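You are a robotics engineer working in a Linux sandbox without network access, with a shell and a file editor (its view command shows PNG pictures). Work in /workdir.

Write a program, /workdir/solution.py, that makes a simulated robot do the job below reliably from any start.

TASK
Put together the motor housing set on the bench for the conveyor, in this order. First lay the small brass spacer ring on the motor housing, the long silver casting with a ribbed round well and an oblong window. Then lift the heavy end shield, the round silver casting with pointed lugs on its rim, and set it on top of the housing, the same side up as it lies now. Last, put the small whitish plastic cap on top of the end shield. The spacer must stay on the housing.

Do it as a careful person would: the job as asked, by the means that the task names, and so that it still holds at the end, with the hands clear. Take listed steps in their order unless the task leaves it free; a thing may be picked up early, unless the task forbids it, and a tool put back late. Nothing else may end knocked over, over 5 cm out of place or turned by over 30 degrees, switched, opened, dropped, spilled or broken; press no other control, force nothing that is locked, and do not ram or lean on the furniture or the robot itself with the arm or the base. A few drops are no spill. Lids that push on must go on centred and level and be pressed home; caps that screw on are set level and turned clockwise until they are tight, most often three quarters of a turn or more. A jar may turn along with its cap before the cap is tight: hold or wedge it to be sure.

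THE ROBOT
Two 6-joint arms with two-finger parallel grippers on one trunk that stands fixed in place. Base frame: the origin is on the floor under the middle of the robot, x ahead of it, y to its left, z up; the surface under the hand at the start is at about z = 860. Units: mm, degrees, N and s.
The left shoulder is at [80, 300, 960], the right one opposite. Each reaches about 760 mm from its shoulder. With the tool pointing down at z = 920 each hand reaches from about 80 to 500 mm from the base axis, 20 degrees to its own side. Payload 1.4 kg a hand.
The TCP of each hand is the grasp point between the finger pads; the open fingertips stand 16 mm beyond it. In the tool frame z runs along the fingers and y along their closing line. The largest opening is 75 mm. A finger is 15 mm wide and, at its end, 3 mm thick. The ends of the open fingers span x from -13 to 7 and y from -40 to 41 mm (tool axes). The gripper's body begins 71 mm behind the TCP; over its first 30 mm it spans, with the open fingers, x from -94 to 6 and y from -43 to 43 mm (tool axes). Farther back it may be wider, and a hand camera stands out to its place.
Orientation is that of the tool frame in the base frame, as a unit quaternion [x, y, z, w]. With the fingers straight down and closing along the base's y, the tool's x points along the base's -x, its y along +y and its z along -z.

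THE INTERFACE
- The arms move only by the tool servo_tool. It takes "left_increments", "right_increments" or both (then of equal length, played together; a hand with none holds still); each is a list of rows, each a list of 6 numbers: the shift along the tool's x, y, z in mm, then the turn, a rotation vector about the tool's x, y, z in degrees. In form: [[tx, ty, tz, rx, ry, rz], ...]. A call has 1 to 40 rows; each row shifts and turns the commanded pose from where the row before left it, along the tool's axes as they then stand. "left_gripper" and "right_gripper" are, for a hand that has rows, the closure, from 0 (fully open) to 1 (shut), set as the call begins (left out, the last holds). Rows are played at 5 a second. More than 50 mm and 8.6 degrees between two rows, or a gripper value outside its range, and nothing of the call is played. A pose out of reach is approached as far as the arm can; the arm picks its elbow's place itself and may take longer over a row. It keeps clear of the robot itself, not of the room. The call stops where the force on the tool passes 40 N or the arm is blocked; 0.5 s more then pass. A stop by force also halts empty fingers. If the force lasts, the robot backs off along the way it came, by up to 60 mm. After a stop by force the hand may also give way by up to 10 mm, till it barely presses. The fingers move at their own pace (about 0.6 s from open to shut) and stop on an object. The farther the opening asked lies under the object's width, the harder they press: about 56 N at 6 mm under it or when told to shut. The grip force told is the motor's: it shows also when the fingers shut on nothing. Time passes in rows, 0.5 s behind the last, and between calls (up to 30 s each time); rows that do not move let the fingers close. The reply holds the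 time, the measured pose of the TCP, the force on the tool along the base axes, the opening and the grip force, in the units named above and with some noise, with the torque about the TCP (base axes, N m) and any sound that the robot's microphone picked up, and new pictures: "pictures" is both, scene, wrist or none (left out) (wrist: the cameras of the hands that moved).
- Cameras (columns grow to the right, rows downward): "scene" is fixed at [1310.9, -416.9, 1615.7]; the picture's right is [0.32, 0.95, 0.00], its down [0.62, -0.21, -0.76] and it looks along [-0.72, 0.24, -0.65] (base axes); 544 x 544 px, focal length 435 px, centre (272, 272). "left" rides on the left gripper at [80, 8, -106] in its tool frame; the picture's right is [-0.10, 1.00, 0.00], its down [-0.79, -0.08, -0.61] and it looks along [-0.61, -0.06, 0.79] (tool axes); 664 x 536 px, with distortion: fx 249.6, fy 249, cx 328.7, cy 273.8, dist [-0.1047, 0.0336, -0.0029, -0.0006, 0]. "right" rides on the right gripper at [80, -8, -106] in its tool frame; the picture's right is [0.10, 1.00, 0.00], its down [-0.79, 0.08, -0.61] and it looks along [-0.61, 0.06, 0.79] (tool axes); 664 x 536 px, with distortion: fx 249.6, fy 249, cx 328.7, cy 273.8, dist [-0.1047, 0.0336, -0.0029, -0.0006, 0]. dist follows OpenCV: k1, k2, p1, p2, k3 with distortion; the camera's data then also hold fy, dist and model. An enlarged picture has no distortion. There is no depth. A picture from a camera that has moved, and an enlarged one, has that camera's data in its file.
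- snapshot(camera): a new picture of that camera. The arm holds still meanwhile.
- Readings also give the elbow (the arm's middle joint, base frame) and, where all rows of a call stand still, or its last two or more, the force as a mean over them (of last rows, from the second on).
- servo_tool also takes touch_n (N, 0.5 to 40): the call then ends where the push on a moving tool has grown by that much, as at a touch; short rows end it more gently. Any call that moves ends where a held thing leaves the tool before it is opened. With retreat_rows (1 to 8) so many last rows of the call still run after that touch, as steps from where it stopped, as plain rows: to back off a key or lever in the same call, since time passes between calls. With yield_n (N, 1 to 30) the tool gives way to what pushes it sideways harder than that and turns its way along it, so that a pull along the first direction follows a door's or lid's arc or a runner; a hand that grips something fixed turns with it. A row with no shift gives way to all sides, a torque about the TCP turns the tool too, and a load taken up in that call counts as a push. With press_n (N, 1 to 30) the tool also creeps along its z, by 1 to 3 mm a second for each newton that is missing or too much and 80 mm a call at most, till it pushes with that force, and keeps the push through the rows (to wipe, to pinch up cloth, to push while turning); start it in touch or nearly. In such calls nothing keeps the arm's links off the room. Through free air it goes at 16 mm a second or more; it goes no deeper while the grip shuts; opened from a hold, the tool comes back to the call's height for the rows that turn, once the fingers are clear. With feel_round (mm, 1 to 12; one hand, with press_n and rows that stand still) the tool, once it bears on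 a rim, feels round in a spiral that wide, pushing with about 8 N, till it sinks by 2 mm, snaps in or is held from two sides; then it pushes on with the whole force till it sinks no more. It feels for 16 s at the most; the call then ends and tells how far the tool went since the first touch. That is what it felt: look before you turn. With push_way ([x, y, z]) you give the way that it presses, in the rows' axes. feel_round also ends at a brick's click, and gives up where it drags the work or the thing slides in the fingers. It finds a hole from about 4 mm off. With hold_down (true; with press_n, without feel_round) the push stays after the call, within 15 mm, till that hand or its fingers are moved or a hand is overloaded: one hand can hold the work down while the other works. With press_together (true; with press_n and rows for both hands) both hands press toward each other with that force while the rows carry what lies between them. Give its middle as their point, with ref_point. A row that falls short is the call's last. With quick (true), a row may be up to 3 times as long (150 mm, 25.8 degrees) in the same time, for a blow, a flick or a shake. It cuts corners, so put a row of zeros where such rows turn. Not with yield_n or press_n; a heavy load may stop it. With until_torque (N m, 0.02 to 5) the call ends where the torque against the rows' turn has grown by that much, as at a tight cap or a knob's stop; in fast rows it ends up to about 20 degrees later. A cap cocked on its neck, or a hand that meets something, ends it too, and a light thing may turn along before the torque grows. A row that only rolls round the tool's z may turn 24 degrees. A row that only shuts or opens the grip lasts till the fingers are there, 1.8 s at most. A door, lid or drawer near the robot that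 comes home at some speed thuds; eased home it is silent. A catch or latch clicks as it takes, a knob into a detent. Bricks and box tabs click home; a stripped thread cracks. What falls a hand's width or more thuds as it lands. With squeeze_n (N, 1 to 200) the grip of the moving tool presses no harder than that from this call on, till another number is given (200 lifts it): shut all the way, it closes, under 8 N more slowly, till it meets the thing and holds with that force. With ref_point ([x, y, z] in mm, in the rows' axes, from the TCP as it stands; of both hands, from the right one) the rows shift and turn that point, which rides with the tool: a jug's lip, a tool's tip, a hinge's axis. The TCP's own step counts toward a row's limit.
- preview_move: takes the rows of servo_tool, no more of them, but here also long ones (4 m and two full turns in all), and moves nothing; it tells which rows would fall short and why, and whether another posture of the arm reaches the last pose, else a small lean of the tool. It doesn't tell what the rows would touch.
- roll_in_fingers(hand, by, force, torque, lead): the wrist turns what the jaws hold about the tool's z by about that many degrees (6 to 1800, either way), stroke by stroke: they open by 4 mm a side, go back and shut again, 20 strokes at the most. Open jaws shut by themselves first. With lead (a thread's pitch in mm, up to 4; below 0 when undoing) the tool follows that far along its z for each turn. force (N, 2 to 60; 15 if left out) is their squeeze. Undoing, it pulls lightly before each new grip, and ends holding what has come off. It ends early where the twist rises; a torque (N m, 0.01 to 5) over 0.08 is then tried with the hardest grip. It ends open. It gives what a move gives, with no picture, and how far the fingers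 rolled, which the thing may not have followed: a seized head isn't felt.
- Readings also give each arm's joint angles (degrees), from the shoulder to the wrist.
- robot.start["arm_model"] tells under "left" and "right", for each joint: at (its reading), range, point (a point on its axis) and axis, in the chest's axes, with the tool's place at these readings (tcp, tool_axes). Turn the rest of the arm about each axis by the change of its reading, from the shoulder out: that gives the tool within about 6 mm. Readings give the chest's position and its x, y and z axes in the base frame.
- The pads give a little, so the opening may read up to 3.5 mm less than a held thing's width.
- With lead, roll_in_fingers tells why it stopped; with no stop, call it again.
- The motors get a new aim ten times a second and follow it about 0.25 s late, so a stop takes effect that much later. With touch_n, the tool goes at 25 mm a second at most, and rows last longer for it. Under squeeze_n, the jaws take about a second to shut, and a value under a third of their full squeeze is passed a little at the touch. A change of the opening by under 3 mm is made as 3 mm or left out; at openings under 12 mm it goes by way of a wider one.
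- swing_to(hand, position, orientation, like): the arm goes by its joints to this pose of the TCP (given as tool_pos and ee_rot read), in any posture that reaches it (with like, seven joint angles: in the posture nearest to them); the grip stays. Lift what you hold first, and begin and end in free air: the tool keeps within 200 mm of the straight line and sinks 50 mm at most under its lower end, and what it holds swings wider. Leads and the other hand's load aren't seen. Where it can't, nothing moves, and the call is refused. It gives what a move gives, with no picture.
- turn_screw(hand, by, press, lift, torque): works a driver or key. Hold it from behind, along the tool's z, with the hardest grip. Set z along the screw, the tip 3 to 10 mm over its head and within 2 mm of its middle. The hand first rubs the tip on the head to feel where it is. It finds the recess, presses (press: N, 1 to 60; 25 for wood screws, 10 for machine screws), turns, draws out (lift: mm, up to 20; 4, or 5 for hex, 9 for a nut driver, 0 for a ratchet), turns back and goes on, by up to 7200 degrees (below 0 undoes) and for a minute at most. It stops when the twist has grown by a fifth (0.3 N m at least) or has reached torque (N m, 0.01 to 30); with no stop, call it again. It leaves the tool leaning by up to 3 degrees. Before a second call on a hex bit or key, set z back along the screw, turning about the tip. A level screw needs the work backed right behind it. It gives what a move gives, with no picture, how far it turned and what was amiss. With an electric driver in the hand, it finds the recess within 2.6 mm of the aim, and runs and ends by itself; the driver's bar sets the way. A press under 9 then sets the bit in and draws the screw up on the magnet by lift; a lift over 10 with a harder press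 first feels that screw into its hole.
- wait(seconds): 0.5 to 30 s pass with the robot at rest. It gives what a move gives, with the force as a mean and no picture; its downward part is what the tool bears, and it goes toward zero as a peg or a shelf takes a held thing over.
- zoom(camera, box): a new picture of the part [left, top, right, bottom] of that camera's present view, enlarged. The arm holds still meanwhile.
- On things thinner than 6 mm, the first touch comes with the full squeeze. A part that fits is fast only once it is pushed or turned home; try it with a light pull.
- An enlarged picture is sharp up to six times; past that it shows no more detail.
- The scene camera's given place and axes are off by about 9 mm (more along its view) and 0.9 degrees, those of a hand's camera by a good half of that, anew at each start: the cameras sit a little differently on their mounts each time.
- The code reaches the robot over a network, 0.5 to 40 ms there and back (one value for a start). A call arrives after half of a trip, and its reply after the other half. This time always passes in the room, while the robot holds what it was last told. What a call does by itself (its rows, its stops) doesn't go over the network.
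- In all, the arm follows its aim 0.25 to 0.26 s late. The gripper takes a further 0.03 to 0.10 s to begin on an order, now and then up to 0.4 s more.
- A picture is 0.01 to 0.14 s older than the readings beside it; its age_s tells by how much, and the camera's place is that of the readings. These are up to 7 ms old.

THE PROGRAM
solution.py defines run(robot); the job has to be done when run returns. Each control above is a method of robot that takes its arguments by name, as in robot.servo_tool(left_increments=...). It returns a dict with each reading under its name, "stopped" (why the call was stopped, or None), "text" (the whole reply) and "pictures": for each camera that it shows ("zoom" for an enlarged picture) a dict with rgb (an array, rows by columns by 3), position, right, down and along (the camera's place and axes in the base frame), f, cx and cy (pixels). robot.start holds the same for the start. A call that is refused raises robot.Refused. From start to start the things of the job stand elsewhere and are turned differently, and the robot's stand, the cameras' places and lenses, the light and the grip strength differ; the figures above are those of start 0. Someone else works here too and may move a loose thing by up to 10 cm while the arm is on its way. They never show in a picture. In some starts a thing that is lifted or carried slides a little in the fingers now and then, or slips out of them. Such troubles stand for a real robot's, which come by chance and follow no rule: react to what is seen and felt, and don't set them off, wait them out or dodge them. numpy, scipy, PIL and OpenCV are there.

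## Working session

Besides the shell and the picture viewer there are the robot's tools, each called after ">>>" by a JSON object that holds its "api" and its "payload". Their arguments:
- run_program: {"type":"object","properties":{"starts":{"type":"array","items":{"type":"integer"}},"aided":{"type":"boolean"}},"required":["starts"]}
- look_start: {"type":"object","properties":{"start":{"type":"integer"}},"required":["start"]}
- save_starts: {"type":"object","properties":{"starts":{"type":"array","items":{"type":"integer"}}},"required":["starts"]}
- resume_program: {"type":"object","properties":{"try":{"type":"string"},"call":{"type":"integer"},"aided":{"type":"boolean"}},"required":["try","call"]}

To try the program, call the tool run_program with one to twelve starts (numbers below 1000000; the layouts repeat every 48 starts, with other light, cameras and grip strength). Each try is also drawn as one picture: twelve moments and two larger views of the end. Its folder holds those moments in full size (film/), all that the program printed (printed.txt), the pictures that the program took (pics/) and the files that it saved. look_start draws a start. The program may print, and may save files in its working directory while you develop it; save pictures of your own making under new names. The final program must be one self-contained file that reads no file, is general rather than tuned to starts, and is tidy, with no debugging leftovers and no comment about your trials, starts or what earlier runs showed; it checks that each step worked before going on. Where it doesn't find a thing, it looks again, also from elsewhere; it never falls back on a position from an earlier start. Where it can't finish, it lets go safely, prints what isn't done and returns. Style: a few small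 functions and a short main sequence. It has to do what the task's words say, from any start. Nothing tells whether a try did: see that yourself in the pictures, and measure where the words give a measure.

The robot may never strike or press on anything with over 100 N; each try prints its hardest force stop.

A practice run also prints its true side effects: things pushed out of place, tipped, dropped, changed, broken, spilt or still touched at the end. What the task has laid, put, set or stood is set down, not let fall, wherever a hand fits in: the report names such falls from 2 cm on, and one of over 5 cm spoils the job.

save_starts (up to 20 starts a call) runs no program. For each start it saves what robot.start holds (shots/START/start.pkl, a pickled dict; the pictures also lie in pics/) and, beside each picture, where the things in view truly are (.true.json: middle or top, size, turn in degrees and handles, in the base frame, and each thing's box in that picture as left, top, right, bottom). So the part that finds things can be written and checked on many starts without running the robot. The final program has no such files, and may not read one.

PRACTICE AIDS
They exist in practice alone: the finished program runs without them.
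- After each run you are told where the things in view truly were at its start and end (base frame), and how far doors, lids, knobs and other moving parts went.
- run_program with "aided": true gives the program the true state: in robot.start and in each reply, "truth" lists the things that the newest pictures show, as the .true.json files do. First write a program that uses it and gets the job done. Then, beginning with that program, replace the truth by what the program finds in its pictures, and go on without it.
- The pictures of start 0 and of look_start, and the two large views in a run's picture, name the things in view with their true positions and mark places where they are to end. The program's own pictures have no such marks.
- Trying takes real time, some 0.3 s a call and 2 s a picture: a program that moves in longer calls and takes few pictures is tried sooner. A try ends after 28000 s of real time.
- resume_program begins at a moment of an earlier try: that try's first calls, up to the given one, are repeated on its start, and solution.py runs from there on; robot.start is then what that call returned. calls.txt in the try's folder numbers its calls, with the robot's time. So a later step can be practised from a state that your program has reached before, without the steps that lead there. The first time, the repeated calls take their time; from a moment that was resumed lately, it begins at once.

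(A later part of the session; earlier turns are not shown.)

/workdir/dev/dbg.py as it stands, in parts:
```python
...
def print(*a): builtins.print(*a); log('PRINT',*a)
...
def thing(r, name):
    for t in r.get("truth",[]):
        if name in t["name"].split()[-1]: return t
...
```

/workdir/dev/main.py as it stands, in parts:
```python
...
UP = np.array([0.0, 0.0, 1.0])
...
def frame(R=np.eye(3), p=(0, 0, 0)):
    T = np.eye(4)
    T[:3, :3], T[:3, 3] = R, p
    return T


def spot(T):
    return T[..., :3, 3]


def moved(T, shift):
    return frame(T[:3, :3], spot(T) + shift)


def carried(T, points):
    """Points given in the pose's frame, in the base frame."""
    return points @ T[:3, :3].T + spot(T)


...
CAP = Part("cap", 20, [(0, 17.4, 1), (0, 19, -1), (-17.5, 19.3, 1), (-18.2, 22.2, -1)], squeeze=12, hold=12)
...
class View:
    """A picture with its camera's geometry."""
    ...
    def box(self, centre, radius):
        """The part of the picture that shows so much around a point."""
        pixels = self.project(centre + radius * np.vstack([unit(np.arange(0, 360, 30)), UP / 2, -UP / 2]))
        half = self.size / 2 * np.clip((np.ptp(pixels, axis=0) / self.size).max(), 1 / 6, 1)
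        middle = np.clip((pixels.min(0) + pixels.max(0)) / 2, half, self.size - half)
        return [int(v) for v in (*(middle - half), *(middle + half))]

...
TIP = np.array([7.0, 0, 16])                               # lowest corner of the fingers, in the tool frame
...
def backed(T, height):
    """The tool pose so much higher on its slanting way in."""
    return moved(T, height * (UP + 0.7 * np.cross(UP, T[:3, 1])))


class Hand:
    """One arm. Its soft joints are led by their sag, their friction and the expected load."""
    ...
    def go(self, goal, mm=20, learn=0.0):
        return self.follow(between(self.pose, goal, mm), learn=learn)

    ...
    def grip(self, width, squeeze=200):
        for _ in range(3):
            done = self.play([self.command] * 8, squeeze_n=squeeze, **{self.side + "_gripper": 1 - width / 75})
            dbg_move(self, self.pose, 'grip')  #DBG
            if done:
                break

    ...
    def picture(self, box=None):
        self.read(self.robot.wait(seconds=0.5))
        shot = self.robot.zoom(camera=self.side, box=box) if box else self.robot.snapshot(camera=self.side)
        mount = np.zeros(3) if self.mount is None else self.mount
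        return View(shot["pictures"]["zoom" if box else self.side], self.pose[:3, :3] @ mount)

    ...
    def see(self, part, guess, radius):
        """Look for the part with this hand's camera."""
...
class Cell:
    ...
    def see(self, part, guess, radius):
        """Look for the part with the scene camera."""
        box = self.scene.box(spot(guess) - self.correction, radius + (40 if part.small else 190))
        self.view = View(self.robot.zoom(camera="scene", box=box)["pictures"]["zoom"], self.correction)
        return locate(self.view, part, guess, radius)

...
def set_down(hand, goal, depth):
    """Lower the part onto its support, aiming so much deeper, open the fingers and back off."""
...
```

```bash
cd /workdir && sed -n 330,680p dev/main.py
```

```text
def levers(side, q):
    """Torque in each joint per N on the fingertips."""
    def pad(angles):
        return carried(forward(side, angles), np.array([14, 0, 8]))
    return np.array([pad(q + 0.01 * joint) - pad(q) for joint in np.eye(6)]) / np.radians(0.01) / 1000


def tool_at(tip, azimuth, tilt):
    """The tool pose with the fingers' lowest corner at a point, leaning forward by the tilt."""
    R = rot("z", azimuth) @ rot("y", -tilt) @ DOWN
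    return frame(R, tip - R @ TIP)


def backed(T, height):
    """The tool pose so much higher on its slanting way in."""
    return moved(T, height * (UP + 0.7 * np.cross(UP, T[:3, 1])))


class Hand:
    """One arm. Its soft joints are led by their sag, their friction and the expected load."""

    def __init__(self, robot, side):
        self.robot, self.side = robot, side
        self.read(robot.start)
        self.command = self.pose
        self.sag, self.way, self.force, self.mount = np.zeros(6), np.zeros(6), np.zeros(3), None

    def read(self, reply):
        self.reply = reply  #DBG
        self.pose = frame(Rotation.from_quat(reply[self.side + "_ee_rot"]).as_matrix(), reply[self.side + "_tool_pos"])
        self.width = reply[self.side + "_grip_width"]

    def bearing(self, point):
        return heading(point - SHOULDER[self.side])

    def play(self, commands, **options):
        """Send the poses as rows; False if the arm was stopped or fell short."""
        poses = [self.command]
        for command in commands:
            poses += between(poses[-1], command, 48, 8.4)
        steps = inv(poses[:-1]) @ poses[1:]
        rows = np.hstack([spot(steps), Rotation.from_matrix(steps[:, :3, :3]).as_rotvec(degrees=True)]).tolist()
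        for i in range(0, len(rows), 40):
            reply = self.robot.servo_tool(**{self.side + "_increments": rows[i:i + 40]}, **options)
            self.read(reply)
            short = re.search(r"out of reach.*?row (\d+)", reply["text"])
            if reply["stopped"]:
                self.command, self.force = self.pose, np.zeros(3)
            else:
                self.command = poses[i + int(short[1]) if short else min(i + 40, len(rows))]
            if reply["stopped"] or short:
                return False
        return True

    def follow(self, path, pushes=None, learn=0.0):
        """Go through the poses with a push for each, or else giving up any push; False if stopped."""
        q, commands = joints(self.side, self.pose), []
        for T, push in zip(path, np.linspace(self.force, 0, len(path) + 1)[1:] if pushes is None else pushes):
            last, q, self.force = q, joints(self.side, T), push
            self.way = np.clip(self.way + (q - last) / 0.15, -1, 1)
            lead = self.sag + self.way * (STICK + STICK_PER_N * norm(push)) + GIVE * (levers(self.side, q) @ push)
            commands.append(forward(self.side, np.clip(q + lead, LOW + 1, HIGH - 1)))
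        done = self.play(commands)
        if done:
            self.sag = np.clip(self.sag + learn * (q - joints(self.side, self.pose)), -3, 3)
        dbg_move(self, path[-1])  #DBG
        return done

    def go(self, goal, mm=20, learn=0.0):
        return self.follow(between(self.pose, goal, mm), learn=learn)

    def hover(self, goal):
        """Go straight to a pose in free air and trim what is left."""
        sag, done = self.sag, self.go(goal, learn=0.6)
        for _ in range(3):
            if done and norm(spot(self.pose) - spot(goal)) > 2:
                done = self.go(goal, learn=0.5)
        if not done or norm(spot(self.pose) - spot(goal)) > 8:
            self.sag = sag
            raise Trouble("the arm did not get to its place")

    def fly(self, goal):
        """Go to a far pose by the joints, drawn in and raised while the arm swings round."""
        start, end = joints(self.side, self.pose), joints(self.side, goal)
        stations = [start, end]
        if abs(end[0] - start[0]) > 25:
            stations[1:1] = [[q[0], -5, 95, 55, 0, 0] for q in (start, end)]
        path = [forward(self.side, q) for a, b in zip(stations, stations[1:])
                for q in np.linspace(a, b, int(np.abs(np.subtract(b, a)).max() / 5) + 2)[1:]]
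        if self.follow(path, learn=0.6) and np.abs(self.sag).max() > 2.5:
            self.command, self.sag = forward(self.side, joints(self.side, self.pose) + self.way * STICK), np.zeros(6)
            log('RESYNC')  #DBG

    def grip(self, width, squeeze=200):
        for _ in range(3):
            done = self.play([self.command] * 8, squeeze_n=squeeze, **{self.side + "_gripper": 1 - width / 75})
            dbg_move(self, self.pose, 'grip')  #DBG
            if done:
                break

    def holds(self):
        return 25 < self.width < 66

    def relax(self):
        """Give up the push and sink with any load until something else bears it."""
        for _ in range(5):
            before = self.pose
            self.follow([before] * 8)
            if self.pose[2, 3] > before[2, 3] - 4:
                break

    def picture(self, box=None):
        self.read(self.robot.wait(seconds=0.5))
        shot = self.robot.zoom(camera=self.side, box=box) if box else self.robot.snapshot(camera=self.side)
        mount = np.zeros(3) if self.mount is None else self.mount
        return View(shot["pictures"]["zoom" if box else self.side], self.pose[:3, :3] @ mount)

    def calibrate(self):
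        """Find how far the camera sits from its given place, by the open fingers' outline."""
        finger, facing = FINGER + [0, self.width / 2, 0], np.array([-0.55, 0, 0.83])
        fingers = np.hstack([lines(finger * [1, side, 1], side * facing) for side in (1, -1)])
        score, seen = refine(self.picture([210, 170, 450, 364]), fingers, self.pose, (7, 0, 0, 0), (2.5, 0.4))
        if score > 0.55:
            self.mount = spot(inv(seen) @ self.pose)
        log('mount', self.side, self.mount, score)  #DBG

    def see(self, part, guess, radius):
        """Look for the part with this hand's camera."""
        if self.mount is None and self.width > 70:
            self.calibrate()
        view = self.picture()
        if part.small:
            view = self.picture(view.box(spot(guess), radius + 40))
        return locate(view, part, guess, radius)

    def overlook(self, point):
        """Take a high pose from which the camera looks down on the point."""
        azimuth, reach = self.bearing(point), norm(flat(point - SHOULDER[self.side]))
        tip = flat(SHOULDER[self.side]) + unit(azimuth) * np.clip(reach - 180, 230, 420) + UP * 1090
        self.fly(tool_at(tip, azimuth, 28))


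# ---------------------------------------------------------------- the bench

def places_to_look(part, guesses):
    """Poses and radii to search: the guesses, then tiles that cover all of the bench within reach."""
    radius, first_tile = (130, [400, 270]) if part.small else (200, [570, 60 if part is HOUSING else -380])
    tiles = first_tile + (2 * radius - 10) * np.array(sorted(product((0, 1), range(-3, 4)), key=norm))
    tiles = [frame(p=[x, y, BENCH + part.height]) for x, y in tiles if x < 800 and abs(y) < 750]
    return [(guess, 45) for guess in guesses] + [(tile, radius) for tile in tiles]


class Cell:
    """The robot's hands and cameras, and where the parts were last seen."""

    def __init__(self, robot):
        self.robot, self.hands = robot, [Hand(robot, "left"), Hand(robot, "right")]
        self.correction, self.known = np.zeros(3), {}
        self.tried = Counter()   # ways in that have not led to the goal so far
        self.doubted = []        # the scene camera's finds that a hand's camera did not bear out
        pictures = robot.start["pictures"]
        self.scene, *views = (View(pictures[camera], self.correction) for camera in ("scene", "left", "right"))
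        self.edge = front_edge(views, self.hands[0].pose[0, 3])

    def park(self):
        """Draw both arms back to where they hide least of the bench from the scene camera."""
        bench = [[450, -450, 900], [700, 0, 900], [450, 0, 900], [450, 450, 900]]
        sights, bulk = np.linspace(self.scene.place, bench, 40).reshape(-1, 1, 3), np.outer([0, -1, -1.6], PALM)
        for hand, outward in zip(self.hands, (1, -1)):
            rests = [tool_at(SHOULDER[hand.side] + 240 * unit(outward * azimuth) + UP * height, outward * azimuth, 40)
                     for azimuth, height in product((0, 40, 80, 120), (190, 120))]
            rest = max(rests, key=lambda T: min(170, norm(sights - carried(T, bulk), axis=2).min()))
            if norm(spot(hand.pose) - spot(rest)) > 25:
                if hand.pose[2, 3] < 1040:
                    hand.go(backed(hand.pose, min(120, 1060 - hand.pose[2, 3])))
                hand.fly(rest)

    def let_go(self):
        """Lower whatever a hand bears until it rests, open the fingers and back off."""
        for hand in self.hands:
            if hand.width < 70:
                hand.relax()
                hand.grip(75)
                hand.go(backed(hand.pose, 45), 8)

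    def see(self, part, guess, radius):
        """Look for the part with the scene camera."""
        box = self.scene.box(spot(guess) - self.correction, radius + (40 if part.small else 190))
        self.view = View(self.robot.zoom(camera="scene", box=box)["pictures"]["zoom"], self.correction)
        return locate(self.view, part, guess, radius)

    def spy(self, part, guesses=()):
        """Look for the part with the scene camera: at the guesses, then all over. Tells whether it was seen."""
        self.park()
        for guess, radius in places_to_look(part, guesses):
            pose = self.see(part, guess, radius)
            if self.stands(part, pose):
                pose = self.view.at_height(pose, self.rest_height(part, pose))
                if all(norm(spot(pose) - spot(other)) > 25 for other in self.doubted):
                    self.known[part] = pose
                    return True
        return False

    def find(self, part, guesses=()):
        """Look for the part with the scene camera, then from the hands. Gives its pose."""
        if self.spy(part, guesses):
            return self.known[part]
        for guess, radius in places_to_look(part, guesses):
            hand = self.nearest(spot(guess))
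            hand.overlook(spot(guess))
            pose = hand.see(part, guess, radius)
            self.park()
            if self.stands(part, pose):
                self.known[part] = moved(pose, UP * (self.rest_height(part, pose) - pose[2, 3]))
                return self.known[part]
        raise Trouble(f"the {part.name} was not found")

    def stands(self, part, pose):
        """Whether the part was seen, and at a height at which it can rest."""
        return pose is not None and abs(pose[2, 3] - self.rest_height(part, pose)) < 50

    def rest_height(self, part, pose):
        """The height that the part's frame must have, by what it stands on."""
        if part is SHIELD and lean(pose) > 9:
            return BENCH + HEEL * np.sin(np.radians(lean(pose))) + SHIELD.height * pose[2, 2]
        if part is SHIELD:
            return (RIM if pose[2, 3] > RIM + 10 else BENCH) + SHIELD.height
        base = None if part is HOUSING else self.base_under(spot(pose))
        return (BENCH if base is None else self.known[base][2, 3]) + part.height

    def base_under(self, point):
        return next((base for base in (SHIELD, HOUSING) if norm(flat(point - spot(self.known[base]))) < 140), None)

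    def nearest(self, point):
        return min(self.hands, key=lambda hand: norm(point - SHOULDER[hand.side]))

    def survey(self):
        """Find the castings, and tie the scene camera to the arms by a hand's look at the housing."""
        housing = self.find(HOUSING)
        hand = self.nearest(spot(housing))
        hand.overlook(spot(housing))
        near = hand.see(HOUSING, housing, 100)
        self.park()
        far = self.see(HOUSING, housing, 100)
        if near is not None and far is not None:
            self.known[HOUSING] = frame(far[:3, :3], flat(spot(near)) + UP * housing[2, 3])
            self.correction = spot(self.known[HOUSING]) - spot(far)
        log('correction', self.correction)  #DBG
        self.find(SHIELD)
        self.spy(CAP)


def crowding(known, poses, touched=None):
    """A cost that grows as the hand comes near the bench or a casting; the fingers may enter the touched one."""
    body, fingers = (np.vstack([carried(T, points) for T in poses]) for points in (BODY, FINGERTIPS))
    room = body[:, 2].min() - BENCH
    for base in (HOUSING, SHIELD):
        points = body if base is touched else np.vstack([body, fingers])
        room = min(room, base.distance(known[base], points).min())
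    return max(0, 25 - room) + 8 * max(0, 3 - room)


def close_in(hand, part, pose, goal_for):
    """Bring the hand just over a goal that depends on the part's pose, looking on the way. Gives the goal."""
    goal, seen = goal_for(pose), pose
    for height, radius in ((85, 48), (40, 15)):
        hand.hover(backed(goal, height))
        seen = hand.see(part, seen, radius)
        if seen is None or twist(seen, pose) > 20:
            raise Trouble(f"the {part.name} is not where it was")
        play = Rotation.from_matrix(pose[:3, :3] @ seen[:3, :3].T).as_rotvec(degrees=True)   # of the wrist, unread
        old = goal  #DBG
        goal = goal_for(seen)
        goal = moved(goal, np.cross(np.radians(play.clip(-6, 6)), spot(goal) - spot(hand.pose)))
        log('CLOSE', part.name, height, 'play', play, 'shift', spot(goal) - spot(old), 'corr', spot(goal) - spot(goal_for(seen)))  #DBG
    hand.hover(backed(goal, 28))
    return goal


# ---------------------------------------------------------------- the small parts

def holding(part, foot, azimuth, tilt):
    """The tool pose that holds the part while it stands on the point."""
    return tool_at(foot + UP * part.hold, azimuth, tilt)


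def ways_in(cell, hand, part, foot):
    """For each tilt, the cost and azimuth of the best way in to the part standing on the point."""
    touched, bearing = cell.base_under(foot), round(hand.bearing(foot), -1)

    def way(tilt, azimuth):
        poses = [backed(holding(part, foot, azimuth, tilt), height) for height in (0, 30, 60, 95)]
        cost = strain(hand.side, poses) + abs(azimuth - bearing) / 6 + tilt / 5 + 5 * cell.tried[hand, part, azimuth]
        return cost + crowding(cell.known, poses, touched) if cost < np.inf else cost, azimuth
    return {tilt: min(way(tilt, bearing + turn) for turn in (0, -10, 10, -20, 20, -40, 40, -60, 60))
            for tilt in range(24, 57, 4)}


def plan_carry(cell, part, start, end):
    """Cost, hand, tilt and the two azimuths of the best way to bring the part from one point to another."""
    plans = []
    for hand in cell.hands:
        picks, places = (ways_in(cell, hand, part, foot) for foot in (start, end))
        plans += [(picks[tilt][0] + places[tilt][0], hand, tilt, picks[tilt][1], places[tilt][1]) for tilt in picks]
    return min(plans, key=first)


def stopover(cell, part, start, end):
    """Cost and place of the best bare spot on the bench at which one hand can pass the part to the other."""
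    grid = np.array(list(product(range(300, 701, 30), range(-240, 301, 30), [BENCH])))
    room = HOUSING.distance(cell.known[HOUSING], grid)
    grid = grid[(grid[:, 0] > cell.edge + 65) & (room > 45) & (room < 160)]
    grid = grid[np.max([norm(flat(grid - shoulder), axis=1) for shoulder in SHOULDER.values()], axis=0) < 690]
    if not len(grid):
        return np.inf, None
    hand = cell.nearest(start)
    hand.overlook(grid.mean(0))
    view = hand.picture()
    cell.park()
    return min(((plan_carry(cell, part, start, place)[0] + plan_carry(cell, part, place, end)[0], place)
                for place in grid if is_bare(view, place)), key=first, default=(np.inf, None))


def carry(cell, hand, goal):
    """Bring what the hand holds to a pose in free air, by a low way clear of the castings and of the bench's edge."""
    def cost(via):
        path = between(start, via, 30) + between(via, goal, 30)
        x, _, z = spot(np.array(path)).T
        overhang = np.maximum(inland - x, 0).sum() / 10 + 3 * max(min(start[0, 3], inland) - x.min(), 0)
        return strain(hand.side, [via]) + len(path) + z.mean() / 5 + overhang + 3 * crowding(cell.known, path[1:])

    start, inland = hand.pose, cell.edge + 100
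    line = [start, *between(start, goal, norm(spot(goal) - spot(start)) / 3.5, 180)[:2]]
    via = min((moved(T, [x, y, height - T[2, 3]]) for T in line for x, y in product((-100, -50, 0, 50), (-50, 0, 50))
               for height in (start[2, 3] + 20, RIM + 20, RIM + 55, RIM + 100)), key=cost)
    log('VIA', spot(start), spot(via), spot(goal), cost(via))  #DBG
    if not (hand.go(via, learn=0.3) and hand.go(goal, learn=0.6) and hand.holds()):
        raise Trouble("the part did not stay in the hand")


def pick(cell, hand, part, azimuth, tilt):
    """Take the part up. Gives the planned grasp and how much lower the fingers closed."""
    def grasp_for(pose):
        return holding(part, spot(pose) - UP * part.height, azimuth, tilt)
    hand.fly(backed(grasp_for(cell.known[part]), 150))
    cell.doubted.append(cell.known[part])
    grasp = close_in(hand, part, cell.known[part], grasp_for)
    cell.doubted.pop()
    hand.grip(62)
    hand.go(moved(grasp, -6 * UP), 6)
```

```bash
cd /workdir && sed -n 680,1000p dev/main.py; cat dev/dbg.py; cat dev/mk.sh
```

```text
    hand.go(moved(grasp, -6 * UP), 6)
    hand.grip(0, part.squeeze)
    sunk = grasp[2, 3] - hand.pose[2, 3]
    hand.go(moved(grasp, 25 * UP), 8)
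    if not hand.holds():
        raise Trouble(f"the {part.name} did not come up with the hand")
    return grasp, sunk


def set_down(hand, goal, depth):
    """Lower the part onto its support, aiming so much deeper, open the fingers and back off."""
    hand.go(backed(goal, 6), 6)
    hand.go(moved(goal, -UP * depth), 3)
    hand.grip(62)
    hand.go(backed(hand.pose, 45), 8)
    hand.grip(75)


def bring(cell, part, base, aim):
    """Take the part to the base's hub, aiming off by so much, or else as far as a spot from which the other hand can.

    Gives where the part should then be."""
    start, end = spot(cell.known[part]) - UP * part.height, spot(cell.known[base])
    plan = plan_carry(cell, part, start, end)
    if plan[0] > 110:
        cost, place = stopover(cell, part, start, end)
        log('stopover', cost, place, 'direct', plan[0])  #DBG
        if cost < plan[0]:
            base, end, plan = None, place, plan_carry(cell, part, start, place)
    cost, hand, tilt, pick_azimuth, azimuth = plan
    log('PLAN', part.name, cost, hand.side, tilt, pick_azimuth - hand.bearing(start), azimuth - hand.bearing(end), start, end)  #DBG
    if cost > 200:
        raise Trouble(f"the {part.name} cannot be brought to its place")
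    cell.tried.update((hand, part, way) for way in {pick_azimuth, azimuth})
    grasp, sunk = pick(cell, hand, part, pick_azimuth, tilt)
    try:
        if base is None:
            goal = holding(part, end + UP * (carried(grasp, TIP)[2] - part.hold - start[2]), azimuth, tilt)
            carry(cell, hand, backed(goal, 30))
        else:
            carry(cell, hand, backed(holding(part, end, azimuth, tilt), 85))
            goal = close_in(hand, base, cell.known[base], lambda pose: holding(part, spot(pose) + aim, azimuth, tilt))
    except Trouble:
        if hand.holds():
            carry(cell, hand, backed(grasp, 30))
            set_down(hand, grasp, sunk + 5)
        raise
    set_down(hand, goal, sunk + (12 if base is None else 7))
    return frame(p=end + UP * part.height)


def put(cell, part, base):
    """Stand the part on the base's hub, and see that it is there."""
    guesses, aim, tolerance = [cell.known[part]] if part in cell.known else [], np.zeros(3), 12
    for tries_left in range(10, -1, -1):
        cell.spy(base, [cell.known[base]])
        pose = cell.find(part, guesses)
        miss = flat(spot(pose) - spot(cell.known[base]))
        log('OFF', part.name, spot(pose) - spot(cell.known[base]))  #DBG
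        tru(cell.robot, 'spacer', 'cap', 'shield', 'housing')  #DBG
        if norm(miss) < tolerance:
            return
        if not tries_left:
            raise Trouble(f"the {part.name} would not stay on the {base.name}")
        if norm(miss) < 30:
            aim, tolerance = -0.6 * miss, tolerance + 3
        try:
            guesses = [bring(cell, part, base, aim), pose]
        except Trouble as trouble:
            print(f"Trying again: {trouble}.")
            cell.let_go()
            guesses = [pose]


# ---------------------------------------------------------------- the shield

GAPS = {0: 127, 56: 138, 112: 127, 182: 129, 238: 132, 293: 127}   # where its rim can be pinched: direction, radius
WEIGHT, FRICTION = 19.6, 0.23
HEEL, GRIP = 148, 128                # radii at which it tips and at which it is pinched
CLIMB = [0, 90, 120], [24, 18, 6]    # how far it is tipped, by the way that its heel has left to go
LEANING = 19                         # its angle with the heel on the bench and the front on the housing's rim
LIGHT = 4                            # the most that a hand bears while it pauses
LANDINGS = [*product(range(-100, 106, 5), [0]),   # places on the housing's rim: outward direction, offset along it
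            *product([-100], [-30, -60, -90, -120]), *product([106], [30, 60, 90, 120])]


def stance_at(gap):
    """A frame on the shield: at the foot of its rim opposite the gap (the heel), with x towards the gap."""
    return frame(rot("z", gap), -HEEL * unit(gap) - SHIELD.height * UP)


def tipped(heel, aim, angle=0):
    """The stance with its heel at a point, facing a direction, and its front raised by an angle."""
    return frame(rot("z", aim) @ rot("y", -angle), heel)


def stepped(stance, legs):
    """Short steps along the legs. Both are: a stance, the hand's share of the weight, the drag."""
    starts = [stance] + [leg[0] for leg in legs]
    return [(T, share, drag) for start, (end, share, drag) in zip(starts, legs) for T in between(start, end, 18, 4)]


def front_lift(cell, stance, gap, end, facing, rested):
    """Tip the shield up on its heel, draw the heel to a point, face a direction and lower the front to an angle."""
    housing, heel, way = cell.known[HOUSING], flat(spot(stance)) + UP * BENCH, heading(stance[:3, 0])
    aim, length, share = heading(end - heel), norm(end - heel), WEIGHT * HEEL / (HEEL + GRIP)
    swings = abs(wrap(aim - way)), abs(wrap(facing - aim))
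    if max(swings) > 60 or min(heel[0], end[0]) < cell.edge + 25:
        return []
    left = [length] + [d for d in CLIMB[0][::-1] if d < length]
    angles = np.interp(left, *CLIMB) if rested else [CLIMB[1][-1]] * len(left)
    legs = [(tipped(end - unit(aim) * d, aim, angle), share + angle / 24, 2.4) for d, angle in zip(left, angles)]
    steps = stepped(stance, [(tipped(heel, way, angles[0]), share, 0), (legs[0][0], share, 0.4), *legs[1:],
                             (tipped(end, facing, angles[-1]), share, 0.4)])
    shields = np.array([stance] + [step[0] for step in steps]) @ inv(stance_at(gap))
    walls = carried(housing, np.vstack([HOUSING.outline[::3] + UP * z for z in (-40, -10, 19)]))
    room, middles = [SHIELD.distance(T, walls).min() for T in shields], spot(shields)
    if min(room[4:]) < min(3, room[0] - 6) or middles[:, 0].min() < min(cell.edge + 70, middles[0, 0] - 10):
        return []
    far_side = unit(heading(spot(housing) - middles[0]) - 90)
    strays = (middles - middles[0]) @ far_side * np.sign(far_side[0])
    steps += stepped(steps[-1][0], [(tipped(end, facing, rested), share * part, 0) for part in (0.8, 0.6, 0.4, 0)])
    risk = max(strays.max() / 2, -strays.min() / 6) + max(cell.edge + 90 - min(heel[0], end[0]), 0) / 2
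    return [(steps, len(steps), risk + sum(swings) / 6)]


def landings(cell, stance, gap):
    """Ways to rest the shield's front on the housing's rim."""
    for outward, along in LANDINGS:
        landing = cell.known[HOUSING] @ frame(rot("z", outward))
        end = flat(carried(landing, [367, along, 0])) + UP * BENCH
        for steps, needed, cost in front_lift(cell, stance, gap, end, heading(-landing[:3, 0]), LEANING):
            yield steps, needed, cost + abs(along) / 10


def shunts(cell, stance, gap):
    """Ways to draw the shield to another place on the bench."""
    for swing, length in product((0, -25, 25), (60, 110, 160)):
        aim = heading(stance[:3, 0]) + swing
        yield from front_lift(cell, stance, gap, flat(spot(stance)) + UP * BENCH + length * unit(aim), aim, 0)


def slide(stance, housing):
    """Steps that bring the level shield over the well, by moving it lengthwise and swinging it on its heel."""
    way = heading(stance[:3, 0])
    aim = way + np.degrees(np.arcsin(np.clip((spot(housing) - spot(stance)) @ unit(way + 90) / HEEL, -0.5, 0.5)))
    return stepped(stance, [(tipped(flat(spot(housing)) + UP * RIM - HEEL * unit(aim), aim), 0, FRICTION * WEIGHT)])


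def back_lift(stance, housing):
    """Raise the leaning shield's back until it is level, and bring it in over the well."""
    way, overlap = heading(stance[:3, 0]), (RIM - stance[2, 3]) / stance[2, 0]
    edge, legs = carried(stance, [overlap, 0, 0]), []
    for overhang in np.linspace(HEEL - overlap, -45, 11):
        share = WEIGHT * max(overhang, 0) / (max(overhang, 0) + GRIP)
        legs.append((tipped(edge - (HEEL - overhang) * unit(way), way), share, FRICTION * (WEIGHT - share)))
    steps = stepped(stance, legs)
    return steps + slide(legs[-1][0], housing), len(steps), 0


def stages(cell, shield, gap, shunt):
    """What can be done next with the shield pinched at the gap: steps, how many must be reached, and a cost."""
    stance, housing = shield @ stance_at(gap), cell.known[HOUSING]
    slope = np.degrees(np.arcsin(stance[2, 0]))
    if lean(shield) > 16.5:
        return [back_lift(stance, housing)] if slope < -0.8 * lean(shield) else []
    if lean(shield) > 9:
        return landings(cell, stance, gap) if slope > 0.8 * lean(shield) else []
    if shield[2, 3] > RIM:
        return [(slide(stance, housing), 1, 0)]
    return (shunts if shunt else landings)(cell, stance, gap)


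def pinches(cell, shield, gap, steps):
    """Cost, hand, pinch (in the stance's frame) and number of steps within reach for each way to pinch the gap."""
    for hand, side, tilt in product(cell.hands, (-90, 90), range(24, 53, 4)):
        pinch = tool_at(np.array([HEEL + GAPS[gap], 0, SHIELD.height - 18]), side, tilt)
        way_in = [backed(shield @ stance_at(gap) @ pinch, height) for height in (0, 45, 90)]
        strains = [strain(hand.side, way_in)]
        while strains[-1] < np.inf and len(strains) <= len(steps):
            strains.append(max(strains[-1], strain(hand.side, [steps[len(strains) - 1][0] @ pinch])))
        count = np.isfinite(strains[1:]).sum()
        if count:
            room = crowding({**cell.known, SHIELD: shield}, way_in, SHIELD)
            cost = strains[count] + tilt / 2 + 8 * (len(steps) - count) + room + 8 * cell.tried[hand, gap]
            yield cost, hand, pinch, count


def plan_shield(cell, shield, shunt=False):
    """Cost, hand, gap, pinch and steps of the best next stage; the cost includes the lifts that must follow."""
    plans = [(np.inf,)]
    for gap in GAPS:
        for steps, needed, effort in stages(cell, shield, gap, shunt):
            options = [option for option in pinches(cell, shield, gap, steps) if option[3] >= needed]
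            if options:
                cost, hand, pinch, count = min(options, key=first)
                after = steps[count - 1][0] @ inv(stance_at(gap))
                if cost + effort < min(plans, key=first)[0]:
                    rest = plan_shield(cell, after)[0] if shunt or lean(after) > 9 else 0
                    plans.append((cost + effort + rest, hand, gap, pinch, steps[:count]))
    return min(plans, key=first)


def haul(hand, path, shares, drags):
    """Lead the hand through the poses with the push that each needs.

    An arm that stands still under a heavy share counts as blocked, so the hand pauses only under a light one.
    There it adds whatever push the drag turns out to need."""
    moves = np.diff(spot(np.array([hand.pose, *path])), axis=0)
    pushes = np.outer(shares, UP) + flat(moves) * (drags / (norm(moves, axis=1) + 0.1))[:, None]
    run, trim = [(hand.pose, push) for push in np.linspace(0, pushes[0], 5)[1:]], np.zeros(3)
    for goal, push, drag in zip(path, pushes, drags):
        run.append((goal, push))
        if push[2] > LIGHT:
            continue
        for _ in range(8):
            one_call = [run[round(i)] for i in np.linspace(0, len(run) - 1, min(len(run), 37))]
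            poses, forces = zip(*one_call, run[-1], run[-1])
            if not hand.follow(poses, np.add(forces, trim)) or not hand.holds():
                raise Trouble("the end shield did not follow the hand")
            miss, run = flat(spot(goal) - spot(hand.pose)), run[-1:]
            trim = (trim + 0.1 * miss) * 7 / max(7, norm(trim + 0.1 * miss))
            if not drag or norm(miss) < (3 if goal is path[-1] else 15):
                break
        if drag and norm(miss) > 25:
            raise Trouble("the end shield is stuck")


def move_shield(cell):
    """Pinch the shield's rim and bring it one stage further. Gives where it should then be."""
    shield = cell.known[SHIELD]
    plan = plan_shield(cell, shield)
    if plan[0] > 90 and shield[2, 3] < RIM and lean(shield) < 9:
        plan = min(plan, plan_shield(cell, shield, shunt=True), key=first)
    if plan[0] == np.inf:
        raise Trouble("the end shield is out of reach")
    _, hand, gap, pinch, steps = plan
    log('PLAN shield', plan[0], hand.side, 'gap', gap, 'tilt', np.degrees(np.arccos(-pinch[2, 2])), 'steps', len(steps), 'end', spot(steps[-1][0] @ inv(stance_at(gap))))  #DBG
    cell.tried[hand, gap] += 1
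    stances, shares, drags = zip(*steps)
    stance = shield @ stance_at(gap)
    hand.fly(backed(stance @ pinch, 150))
    hand.go(moved(close_in(hand, SHIELD, shield, lambda pose: pose @ stance_at(gap) @ pinch), -6 * UP), 6)
    hand.grip(0)
    dbg_scene(cell, spot(hand.pose), 110)  #DBG
    if not hand.holds():
        raise Trouble("the fingers missed the end shield's rim")
    offset = spot(hand.pose) - spot(stance @ pinch)
    grasp = inv(stance) @ moved(hand.pose, -offset)
    haul(hand, [moved(T @ grasp, offset) for T in stances], shares, drags)
    tru(cell.robot, 'spacer', 'shield', 'housing')  #DBG
    hand.relax()
    reached = moved(hand.pose, -offset) @ inv(stance_at(gap) @ grasp)
    cell.let_go()
    cell.tried.clear()
    return reached


def mount_shield(cell):
    """Bring the shield onto the housing, and see that it lies level over the well."""
    guesses, tolerance = [cell.known[SHIELD]], 10
    for tries_left in range(16, -1, -1):
        shield = cell.find(SHIELD, guesses)
        if shield[2, 3] < RIM and lean(shield) < 9:
            cell.find(HOUSING, [cell.known[HOUSING]])
        log('OFF shield', spot(shield) - spot(cell.known[HOUSING]), lean(shield))  #DBG
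        tru(cell.robot, 'spacer', 'cap', 'shield', 'housing')  #DBG
        if shield[2, 3] > RIM and lean(shield) < 9:
            if norm(flat(spot(shield) - spot(cell.known[HOUSING]))) < tolerance:
                return
            tolerance = min(tolerance + 3, 25)
        if not tries_left:
            raise Trouble("the end shield could not be centred on the housing")
        try:
            guesses = [move_shield(cell), shield]
        except Trouble as trouble:
            print(f"Trying again: {trouble}.")
            cell.let_go()
            guesses = [shield]


def run(robot):
    cell = Cell(robot)
    steps = {"finding the castings": cell.survey,
             "the spacer on the housing": lambda: put(cell, SPACER, HOUSING),
             "the end shield on the housing": lambda: mount_shield(cell),
             "the cap on the end shield": lambda: put(cell, CAP, SHIELD)}
    try:
        for name in list(steps):
            steps[name]()
            del steps[name]
        print("Done.")
    except (Trouble, robot.Refused) as trouble:
        print(f"Not done: {', '.join(steps)} ({trouble}).")
        cell.let_go()
    cell.park()
import builtins, pickle, re
LOG=open('log.txt','w')
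def log(*a,**k): builtins.print(*[round(float(x),2) if isinstance(x,(float,np.floating)) else x for x in a],file=LOG,flush=True)
def print(*a): builtins.print(*a); log('PRINT',*a)
np.set_printoptions(suppress=True,precision=1,linewidth=220,legacy='1.25')
def dbg_move(s,E,tag=''):
    r=s.reply
    log(f"  t={r['time']} {s.side[0]} {tag} goal {E[:3,3]} err {s.pose[:3,3]-E[:3,3]} rot {Rotation.from_matrix(s.pose[:3,:3]@E[:3,:3].T).as_rotvec(degrees=True)} ff {s.force} lag {norm(s.pose[:3,3]-s.command[:3,3]):.0f} dq {joints(s.side,s.command)-joints(s.side,s.pose)} F {r[s.side+'_contact_force']} w {s.width} g {r[s.side+'_grip_force']}", ('STOP '+r["stopped"]) if r["stopped"] else "", *['ODD '+str(v)[:160] for k,v in r.items() if 'reach' in k or 'sound' in k or 'hear' in k])
NLOC=[0]
def dbg_locate(view,part,guess,pose,score,hub,fits,radius):
    NLOC[0]+=1
    if score<0.55: pickle.dump((view.raw,part.name,guess,radius),open(f'loc{NLOC[0]:03d}.pkl','wb'))
    log(' LOC',NLOC[0],part.name,'from',view.place.round(),'at',spot(pose),'d',spot(pose)-spot(guess),'lean',lean(pose),'yaw',heading(pose[:3,0]),'score',score,'hub',hub,[round(float(f[0]),2) for f in fits])
def thing(r, name):
    for t in r.get("truth",[]):
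        if name in t["name"].split()[-1]: return t
def tru(robot, *names):
    if 'truth' not in robot.start: return
    r = robot.snapshot(camera='scene')
    log('   TRUTH', [(n, t['centre'], t['yaw'], t['tilt']) for n in names for t in [thing(r, n)] if t]); return r
def dbg_scene(cell,P,half):
    if 'truth' in cell.robot.start: cell.robot.zoom(camera='scene',box=cell.scene.box(P-cell.correction,half))
#!/bin/bash
cd /workdir
if [ "$1" = final ]; then grep -v '#DBG' dev/main.py > solution.py; else cat dev/main.py dev/dbg.py $1 > solution.py; fi
python3 -c "import ast;ast.parse(open('solution.py').read())"; wc -l solution.py
```

```bash
cd /workdir && ls runs/ | tail -30; ls runs/043_start75/pics | tail -60 | tr '\n' ' '; sed -n 255,295p runs/043_start75/calls.txt | cut -c1-160; cat dev/mont.py
```

```text
041_start58
041_start60
042_start36
042_start61
042_start62
042_start63
042_start64
042_start65
042_start66
042_start67
042_start68
042_start69
042_start70
042_start71
043_start72
043_start73
043_start74
043_start75
043_start76
043_start77
043_start78
043_start79
043_start80
043_start81
043_start82
043_start83
044_start75
045_start75
046_start79
046_start81
335_zoom.json 335_zoom.png 336_zoom.json 336_zoom.png 337_zoom.json 337_zoom.png 338_zoom.json 338_zoom.png 339_zoom.json 339_zoom.png 340_zoom.json 340_zoom.png 343_right.json 343_right.png 345_zoom.json 345_zoom.png 349_right.json 349_right.png 351_zoom.json 351_zoom.png 356_left.json 356_left.png 358_zoom.json 358_zoom.png 362_left.json 362_left.png 364_zoom.json 364_zoom.png 368_left.json 368_left.png 370_zoom.json 370_zoom.png 375_left.json 375_left.png 377_zoom.json 377_zoom.png 381_left.json 381_left.png 383_zoom.json 383_zoom.png 387_left.json 387_left.png 389_zoom.json 389_zoom.png 394_right.json 394_right.png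 396_zoom.json 396_zoom.png 400_right.json 400_right.png 402_zoom.json 402_zoom.png 406_right.json 406_right.png 408_zoom.json 408_zoom.png 412_right.json 412_right.png 415_zoom.json 415_zoom.png 255 400.3 s wait
256 400.4 s snapshot
257 401.4 s wait
258 401.4 s zoom
259 402.8 s servo_tool
260 403.8 s wait
261 403.8 s snapshot
262 404.9 s wait
263 404.9 s zoom
264 406.1 s servo_tool
265 408.4 s servo_tool
266 410.3 s servo_tool
267 414.2 s servo_tool
268 415.7 s servo_tool
269 417.3 s servo_tool
270 419.6 s servo_tool
271 420.4 s servo_tool
272 421.1 s servo_tool
273 422.1 s wait
274 422.1 s snapshot
275 424.3 s servo_tool
276 425.0 s servo_tool
277 425.7 s servo_tool
278 426.7 s wait
279 426.7 s snapshot
280 428.5 s servo_tool
281 430.0 s servo_tool
282 432.5 s servo_tool
283 434.8 s servo_tool
284 436.8 s servo_tool
285 439.1 s servo_tool
286 442.2 s servo_tool
287 442.2 s zoom
288 443.1 s zoom
289 443.6 s zoom
290 444.1 s zoom
291 445.0 s zoom
292 445.9 s zoom
293 446.7 s zoom
294 447.6 s zoom
295 448.5 s zoom
#!/usr/bin/env python3
import sys,cv2,numpy as np,os
# usage: mont.py cols height files...
cols=int(sys.argv[1]);H=int(sys.argv[2]);ims=[]
for f in sys.argv[3:]:
    a=cv2.imread(f);a=cv2.resize(a,(int(a.shape[1]*H/a.shape[0]),H),interpolation=cv2.INTER_AREA)
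    cv2.putText(a,f.split('/')[1][-8:]+' '+os.path.basename(f)[:-4],(4,14),0,.45,(0,0,255),1);ims.append(a)
W=max(a.shape[1] for a in ims);ims=[np.pad(a,((0,0),(0,W-a.shape[1]),(0,0))) for a in ims]
while len(ims)%cols:ims.append(ims[0]*0)
cv2.imwrite('/workdir/dev/v.png',np.vstack([np.hstack(ims[i:i+cols]) for i in range(0,len(ims),cols)]))
```

```bash
cd /workdir && cat > dev/inhand.py <<'EOF'
import sys,glob,json,os,cv2,numpy as np
sys.path.insert(0,'/workdir/dev')
import final_043 as M
# last two plain hand pictures before the final set-down of each run
ims=[]
for run in sorted(glob.glob('/workdir/runs/043_start*')):
    fs=sorted(f for f in glob.glob(run+'/pics/*.png') if f.endswith(('left.png','right.png')))
    if run.endswith('75'): fs=[f for f in fs if int(os.path.basename(f)[:3])<282]
    f=fs[-1]
    a=cv2.imread(f)[150:400,200:460]
    a=cv2.resize(a,None,fx=1.3,fy=1.3)
    cv2.putText(a,run[-7:]+' '+os.path.basename(f),(4,14),0,.45,(0,0,255),1)
    ims.append(a)
cv2.imwrite('/workdir/dev/v.png',np.vstack([np.hstack(ims[i:i+4]) for i in range(0,12,4)]))
EOF
python3 dev/inhand.py; cat runs/043_start75/pics/279_right.json
```

```text
cat: runs/043_start75/pics/279_right.json: No such file or directory
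```

View /workdir/dev/v.png

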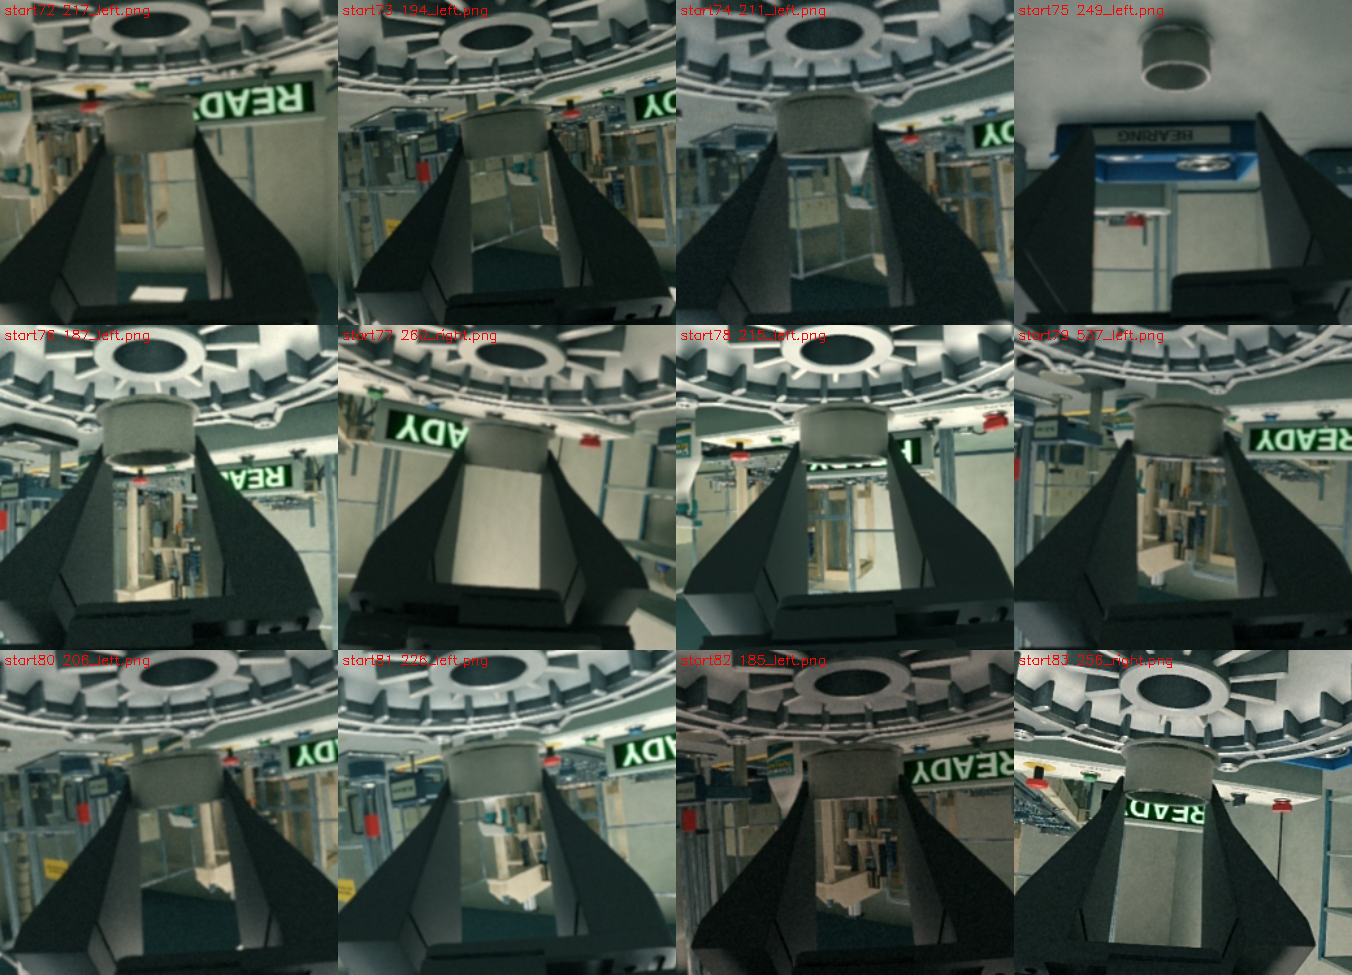

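```bash
cd /workdir && ls runs/043_start75/pics | grep png | tr '\n' ' ' | cut -c700-1500; echo; ls runs/043_start75/film runs/044_start75/pics runs/045_start75/pics | tr '\n' ' ' | cut -c1-1500
```

```text
ng 236_left.png 243_left.png 246_zoom.png 249_left.png 251_zoom.png 268_zoom.png 269_zoom.png 270_zoom.png 271_zoom.png 272_zoom.png 274_zoom.png 275_zoom.png 276_zoom.png 277_zoom.png 278_zoom.png 279_zoom.png 280_zoom.png 281_zoom.png 284_right.png 286_zoom.png 295_right.png 297_zoom.png 300_right.png 302_zoom.png 314_right.png 319_right.png 328_zoom.png 329_zoom.png 330_zoom.png 331_zoom.png 332_zoom.png 333_zoom.png 334_zoom.png 335_zoom.png 336_zoom.png 337_zoom.png 338_zoom.png 339_zoom.png 340_zoom.png 343_right.png 345_zoom.png 349_right.png 351_zoom.png 356_left.png 358_zoom.png 362_left.png 364_zoom.png 368_left.png 370_zoom.png 375_left.png 377_zoom.png 381_left.png 383_zoom.png 387_left.png 389_zoom.png 394_right.png 396_zoom.png 400_right.png 402_zoom.png 406_right.png 408_zoom

runs/043_start75/film: 00_0s.png 01_25s.png 02_55s.png 03_87s.png 04_117s.png 05_148s.png 06_184s.png 07_231s.png 08_284s.png 09_378s.png 10_466s.png 11_553s.png  runs/044_start75/pics: 309_right.json 309_right.png 310_zoom.json 310_zoom.png 311_scene.json 311_scene.png  runs/045_start75/pics: 312_right.json 312_right.png 313_zoom.json 313_zoom.png 314_scene.json 314_scene.png 
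```

```bash
cd /workdir && python3 dev/mont.py 3 400 runs/043_start75/pics/{300_right,314_right,319_right,328_zoom}.png runs/045_start75/pics/{312_right,313_zoom}.png; ls dev/*.py | tr '\n' ' '
```

```text
dev/a2.py dev/a3.py dev/a4.py dev/a5.py dev/bare.py dev/capfit.py dev/core.py dev/crops.py dev/d1.py dev/dbg.py dev/e1.py dev/e10.py dev/e11.py dev/e12.py dev/e13.py dev/e2.py dev/e3.py dev/e4.py dev/e5.py dev/e6.py dev/e7.py dev/e8.py dev/e9.py dev/edge.py dev/f1.py dev/feat.py dev/feat2.py dev/feat3.py dev/feat4.py dev/final_043.py dev/fs.py dev/head.py dev/inhand.py dev/k1.py dev/l1.py dev/l2.py dev/l3.py dev/lay.py dev/lib0.py dev/lib1.py dev/lib2.py dev/main.py dev/main_038.py dev/main_040.py dev/main_041.py dev/main_v1.py dev/mkset.py dev/mont.py dev/p1.py dev/p2.py dev/p3.py dev/q.py dev/reach.py dev/rob.py dev/rz.py dev/show.py dev/sum.py dev/t1.py dev/t2.py dev/t3.py dev/t4.py dev/t5.py dev/t6.py dev/util.py dev/vis.py dev/vis0.py dev/w1.py dev/x1.py dev/x2.py dev/x3.py dev/x4.py dev/x5.py dev/x6.py 
```

View /workdir/dev/v.png

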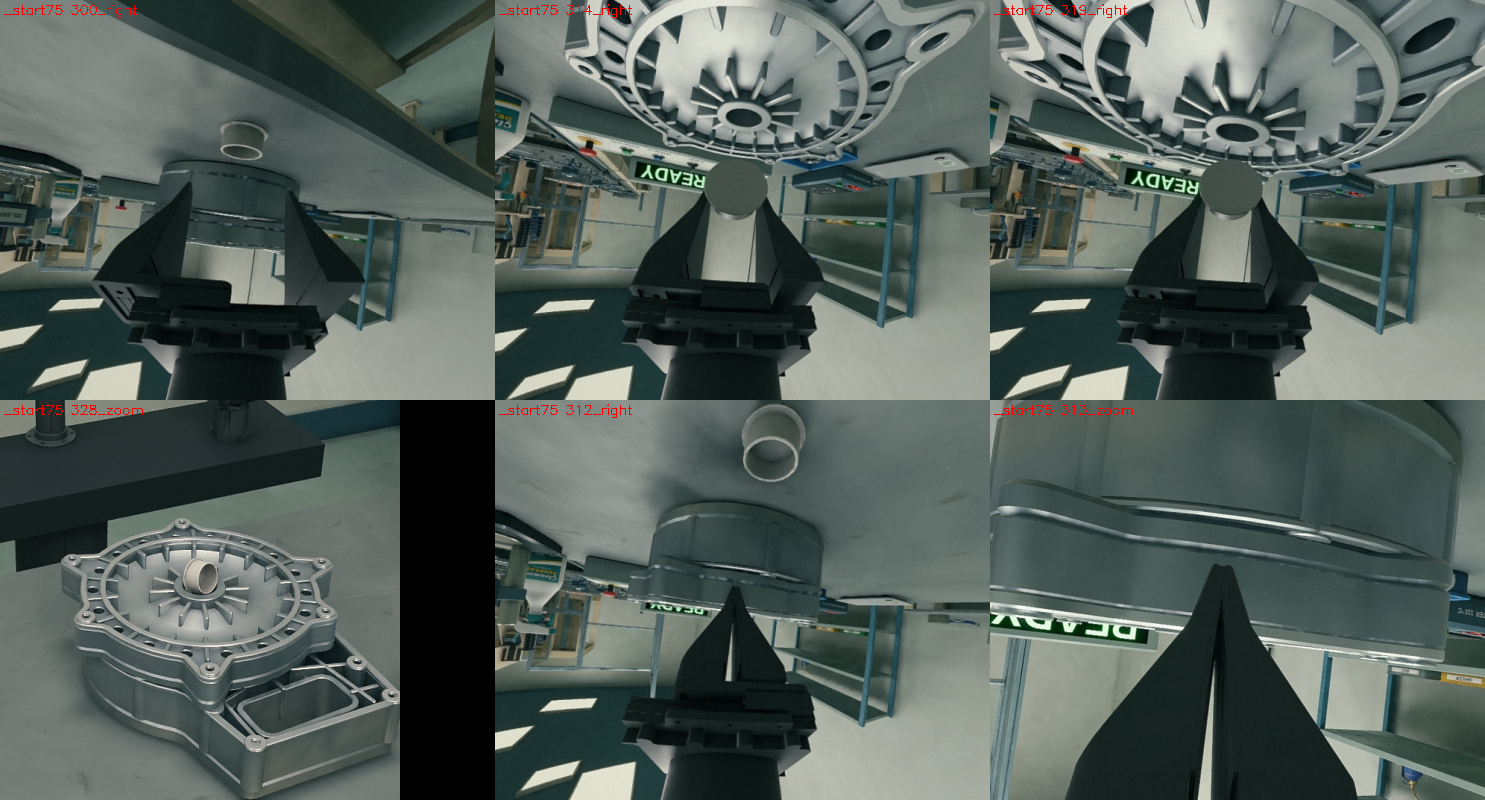

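```bash
cd /workdir && cat > dev/e14.py <<'EOF'
def run(robot):
    hand = Hand(robot, 'right')
    def look(tag):
        r = robot.snapshot(camera='scene')
        t = thing(r, 'cap'); print(tag, t and (t['centre'], t['tilt']), 'w', hand.width, spot(hand.pose))
        v = View(r['pictures']['scene'], np.zeros(3))
        robot.zoom(camera='scene', box=v.box(np.array(thing(r,'shield')['centre'])+[0,0,30.], 60))
    look('start')
    goal = backed(hand.pose, -45)
    tip = carried(goal, TIP)
    print('seen', hand.see(CAP, frame(p=tip + UP * 12), 30))
    back = np.cross(UP, goal[:3, 1])
    hand.grip(62)
    hand.go(goal, 6)
    hand.grip(0, CAP.squeeze)
    look('pinched')
    hand.go(moved(goal, 22 * back - 4 * UP), 3)
    look('drawn')
    hand.go(moved(goal, 18 * UP), 6)
    hand.picture()
    set_down(hand, moved(goal, 5 * UP), 7)
    look('end')
    print('seen', hand.see(CAP, frame(p=tip + UP * 12), 30))
EOF
dev/mk.sh dev/e14.py
```

```text
1020 solution.py
```

>>> {"api": "resume_program", "payload": {"try": "043_start75", "call": 285, "aided": true}}

```text
start 75: the program ran to its end; ended at 468 s after 30 calls; force stops 0; side effects: none; picture: runs/047_start75/film.png
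truly, at the start (base frame, mm): twelve millimetre brass spacer middle [556.0, 247.0, 866.0], turned -45.0 degrees; motor housing middle [696.0, -66.0, 899.0], turned -175.0 degrees; end shield middle [523.0, -444.0, 884.0], turned 9.0 degrees; blanking cap middle [652.0, 263.0, 870.0], turned 76.0 degrees; kitchen scale tare button middle [654.0, 495.0, 879.0], slid to -0.0 (shut 0.0, open 2.0); kitchen scale middle [740.0, 550.0, 869.0], turned -90.0 degrees; ball bearing middle [828.0, 283.0, 872.0], turned -90.0 degrees; ball bearing middle [828.0, 188.0, 872.0], turned -70.0 degrees
truly, at the end (base frame, mm): motor housing middle [696.0, -66.0, 899.0], turned -175.0 degrees; end shield middle [654.0, -74.0, 962.0], turned 11.0 degrees; blanking cap middle [651.0, -81.0, 996.0], turned 76.0 degrees; ball bearing middle [828.0, 188.0, 872.0], turned -70.0 degrees
truly, parts that move: kitchen scale tare button slides from 0 (shut) to 2 (open) mm: -0 at the start, -0 to -0 on the way, -0 at the end; line switch turns from -45 (shut) to 45 (open) degrees: 0 at the start, 0 to 0 on the way, 0 at the end
start ([657.0, -78.0, 999.0], 75) w 74.9 [ 623.1  -86.2 1057.6]
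seen None
pinched ([656.0, -78.0, 1003.0], 70) w 40.9 [ 652.2  -75.8 1020.7]
drawn ([636.0, -85.0, 996.0], 0) w 38.0 [ 632.5  -83.2 1021.4]
end ([651.0, -81.0, 996.0], 0) w 75.1 [ 614.3  -90.2 1062.5]
seen [[   1.    -0.    -0.   651.1]
 [  -0.     1.    -0.1  -75.8]
 [   0.     0.1    1.  1020.4]
 [   0.     0.     0.     1. ]]
```

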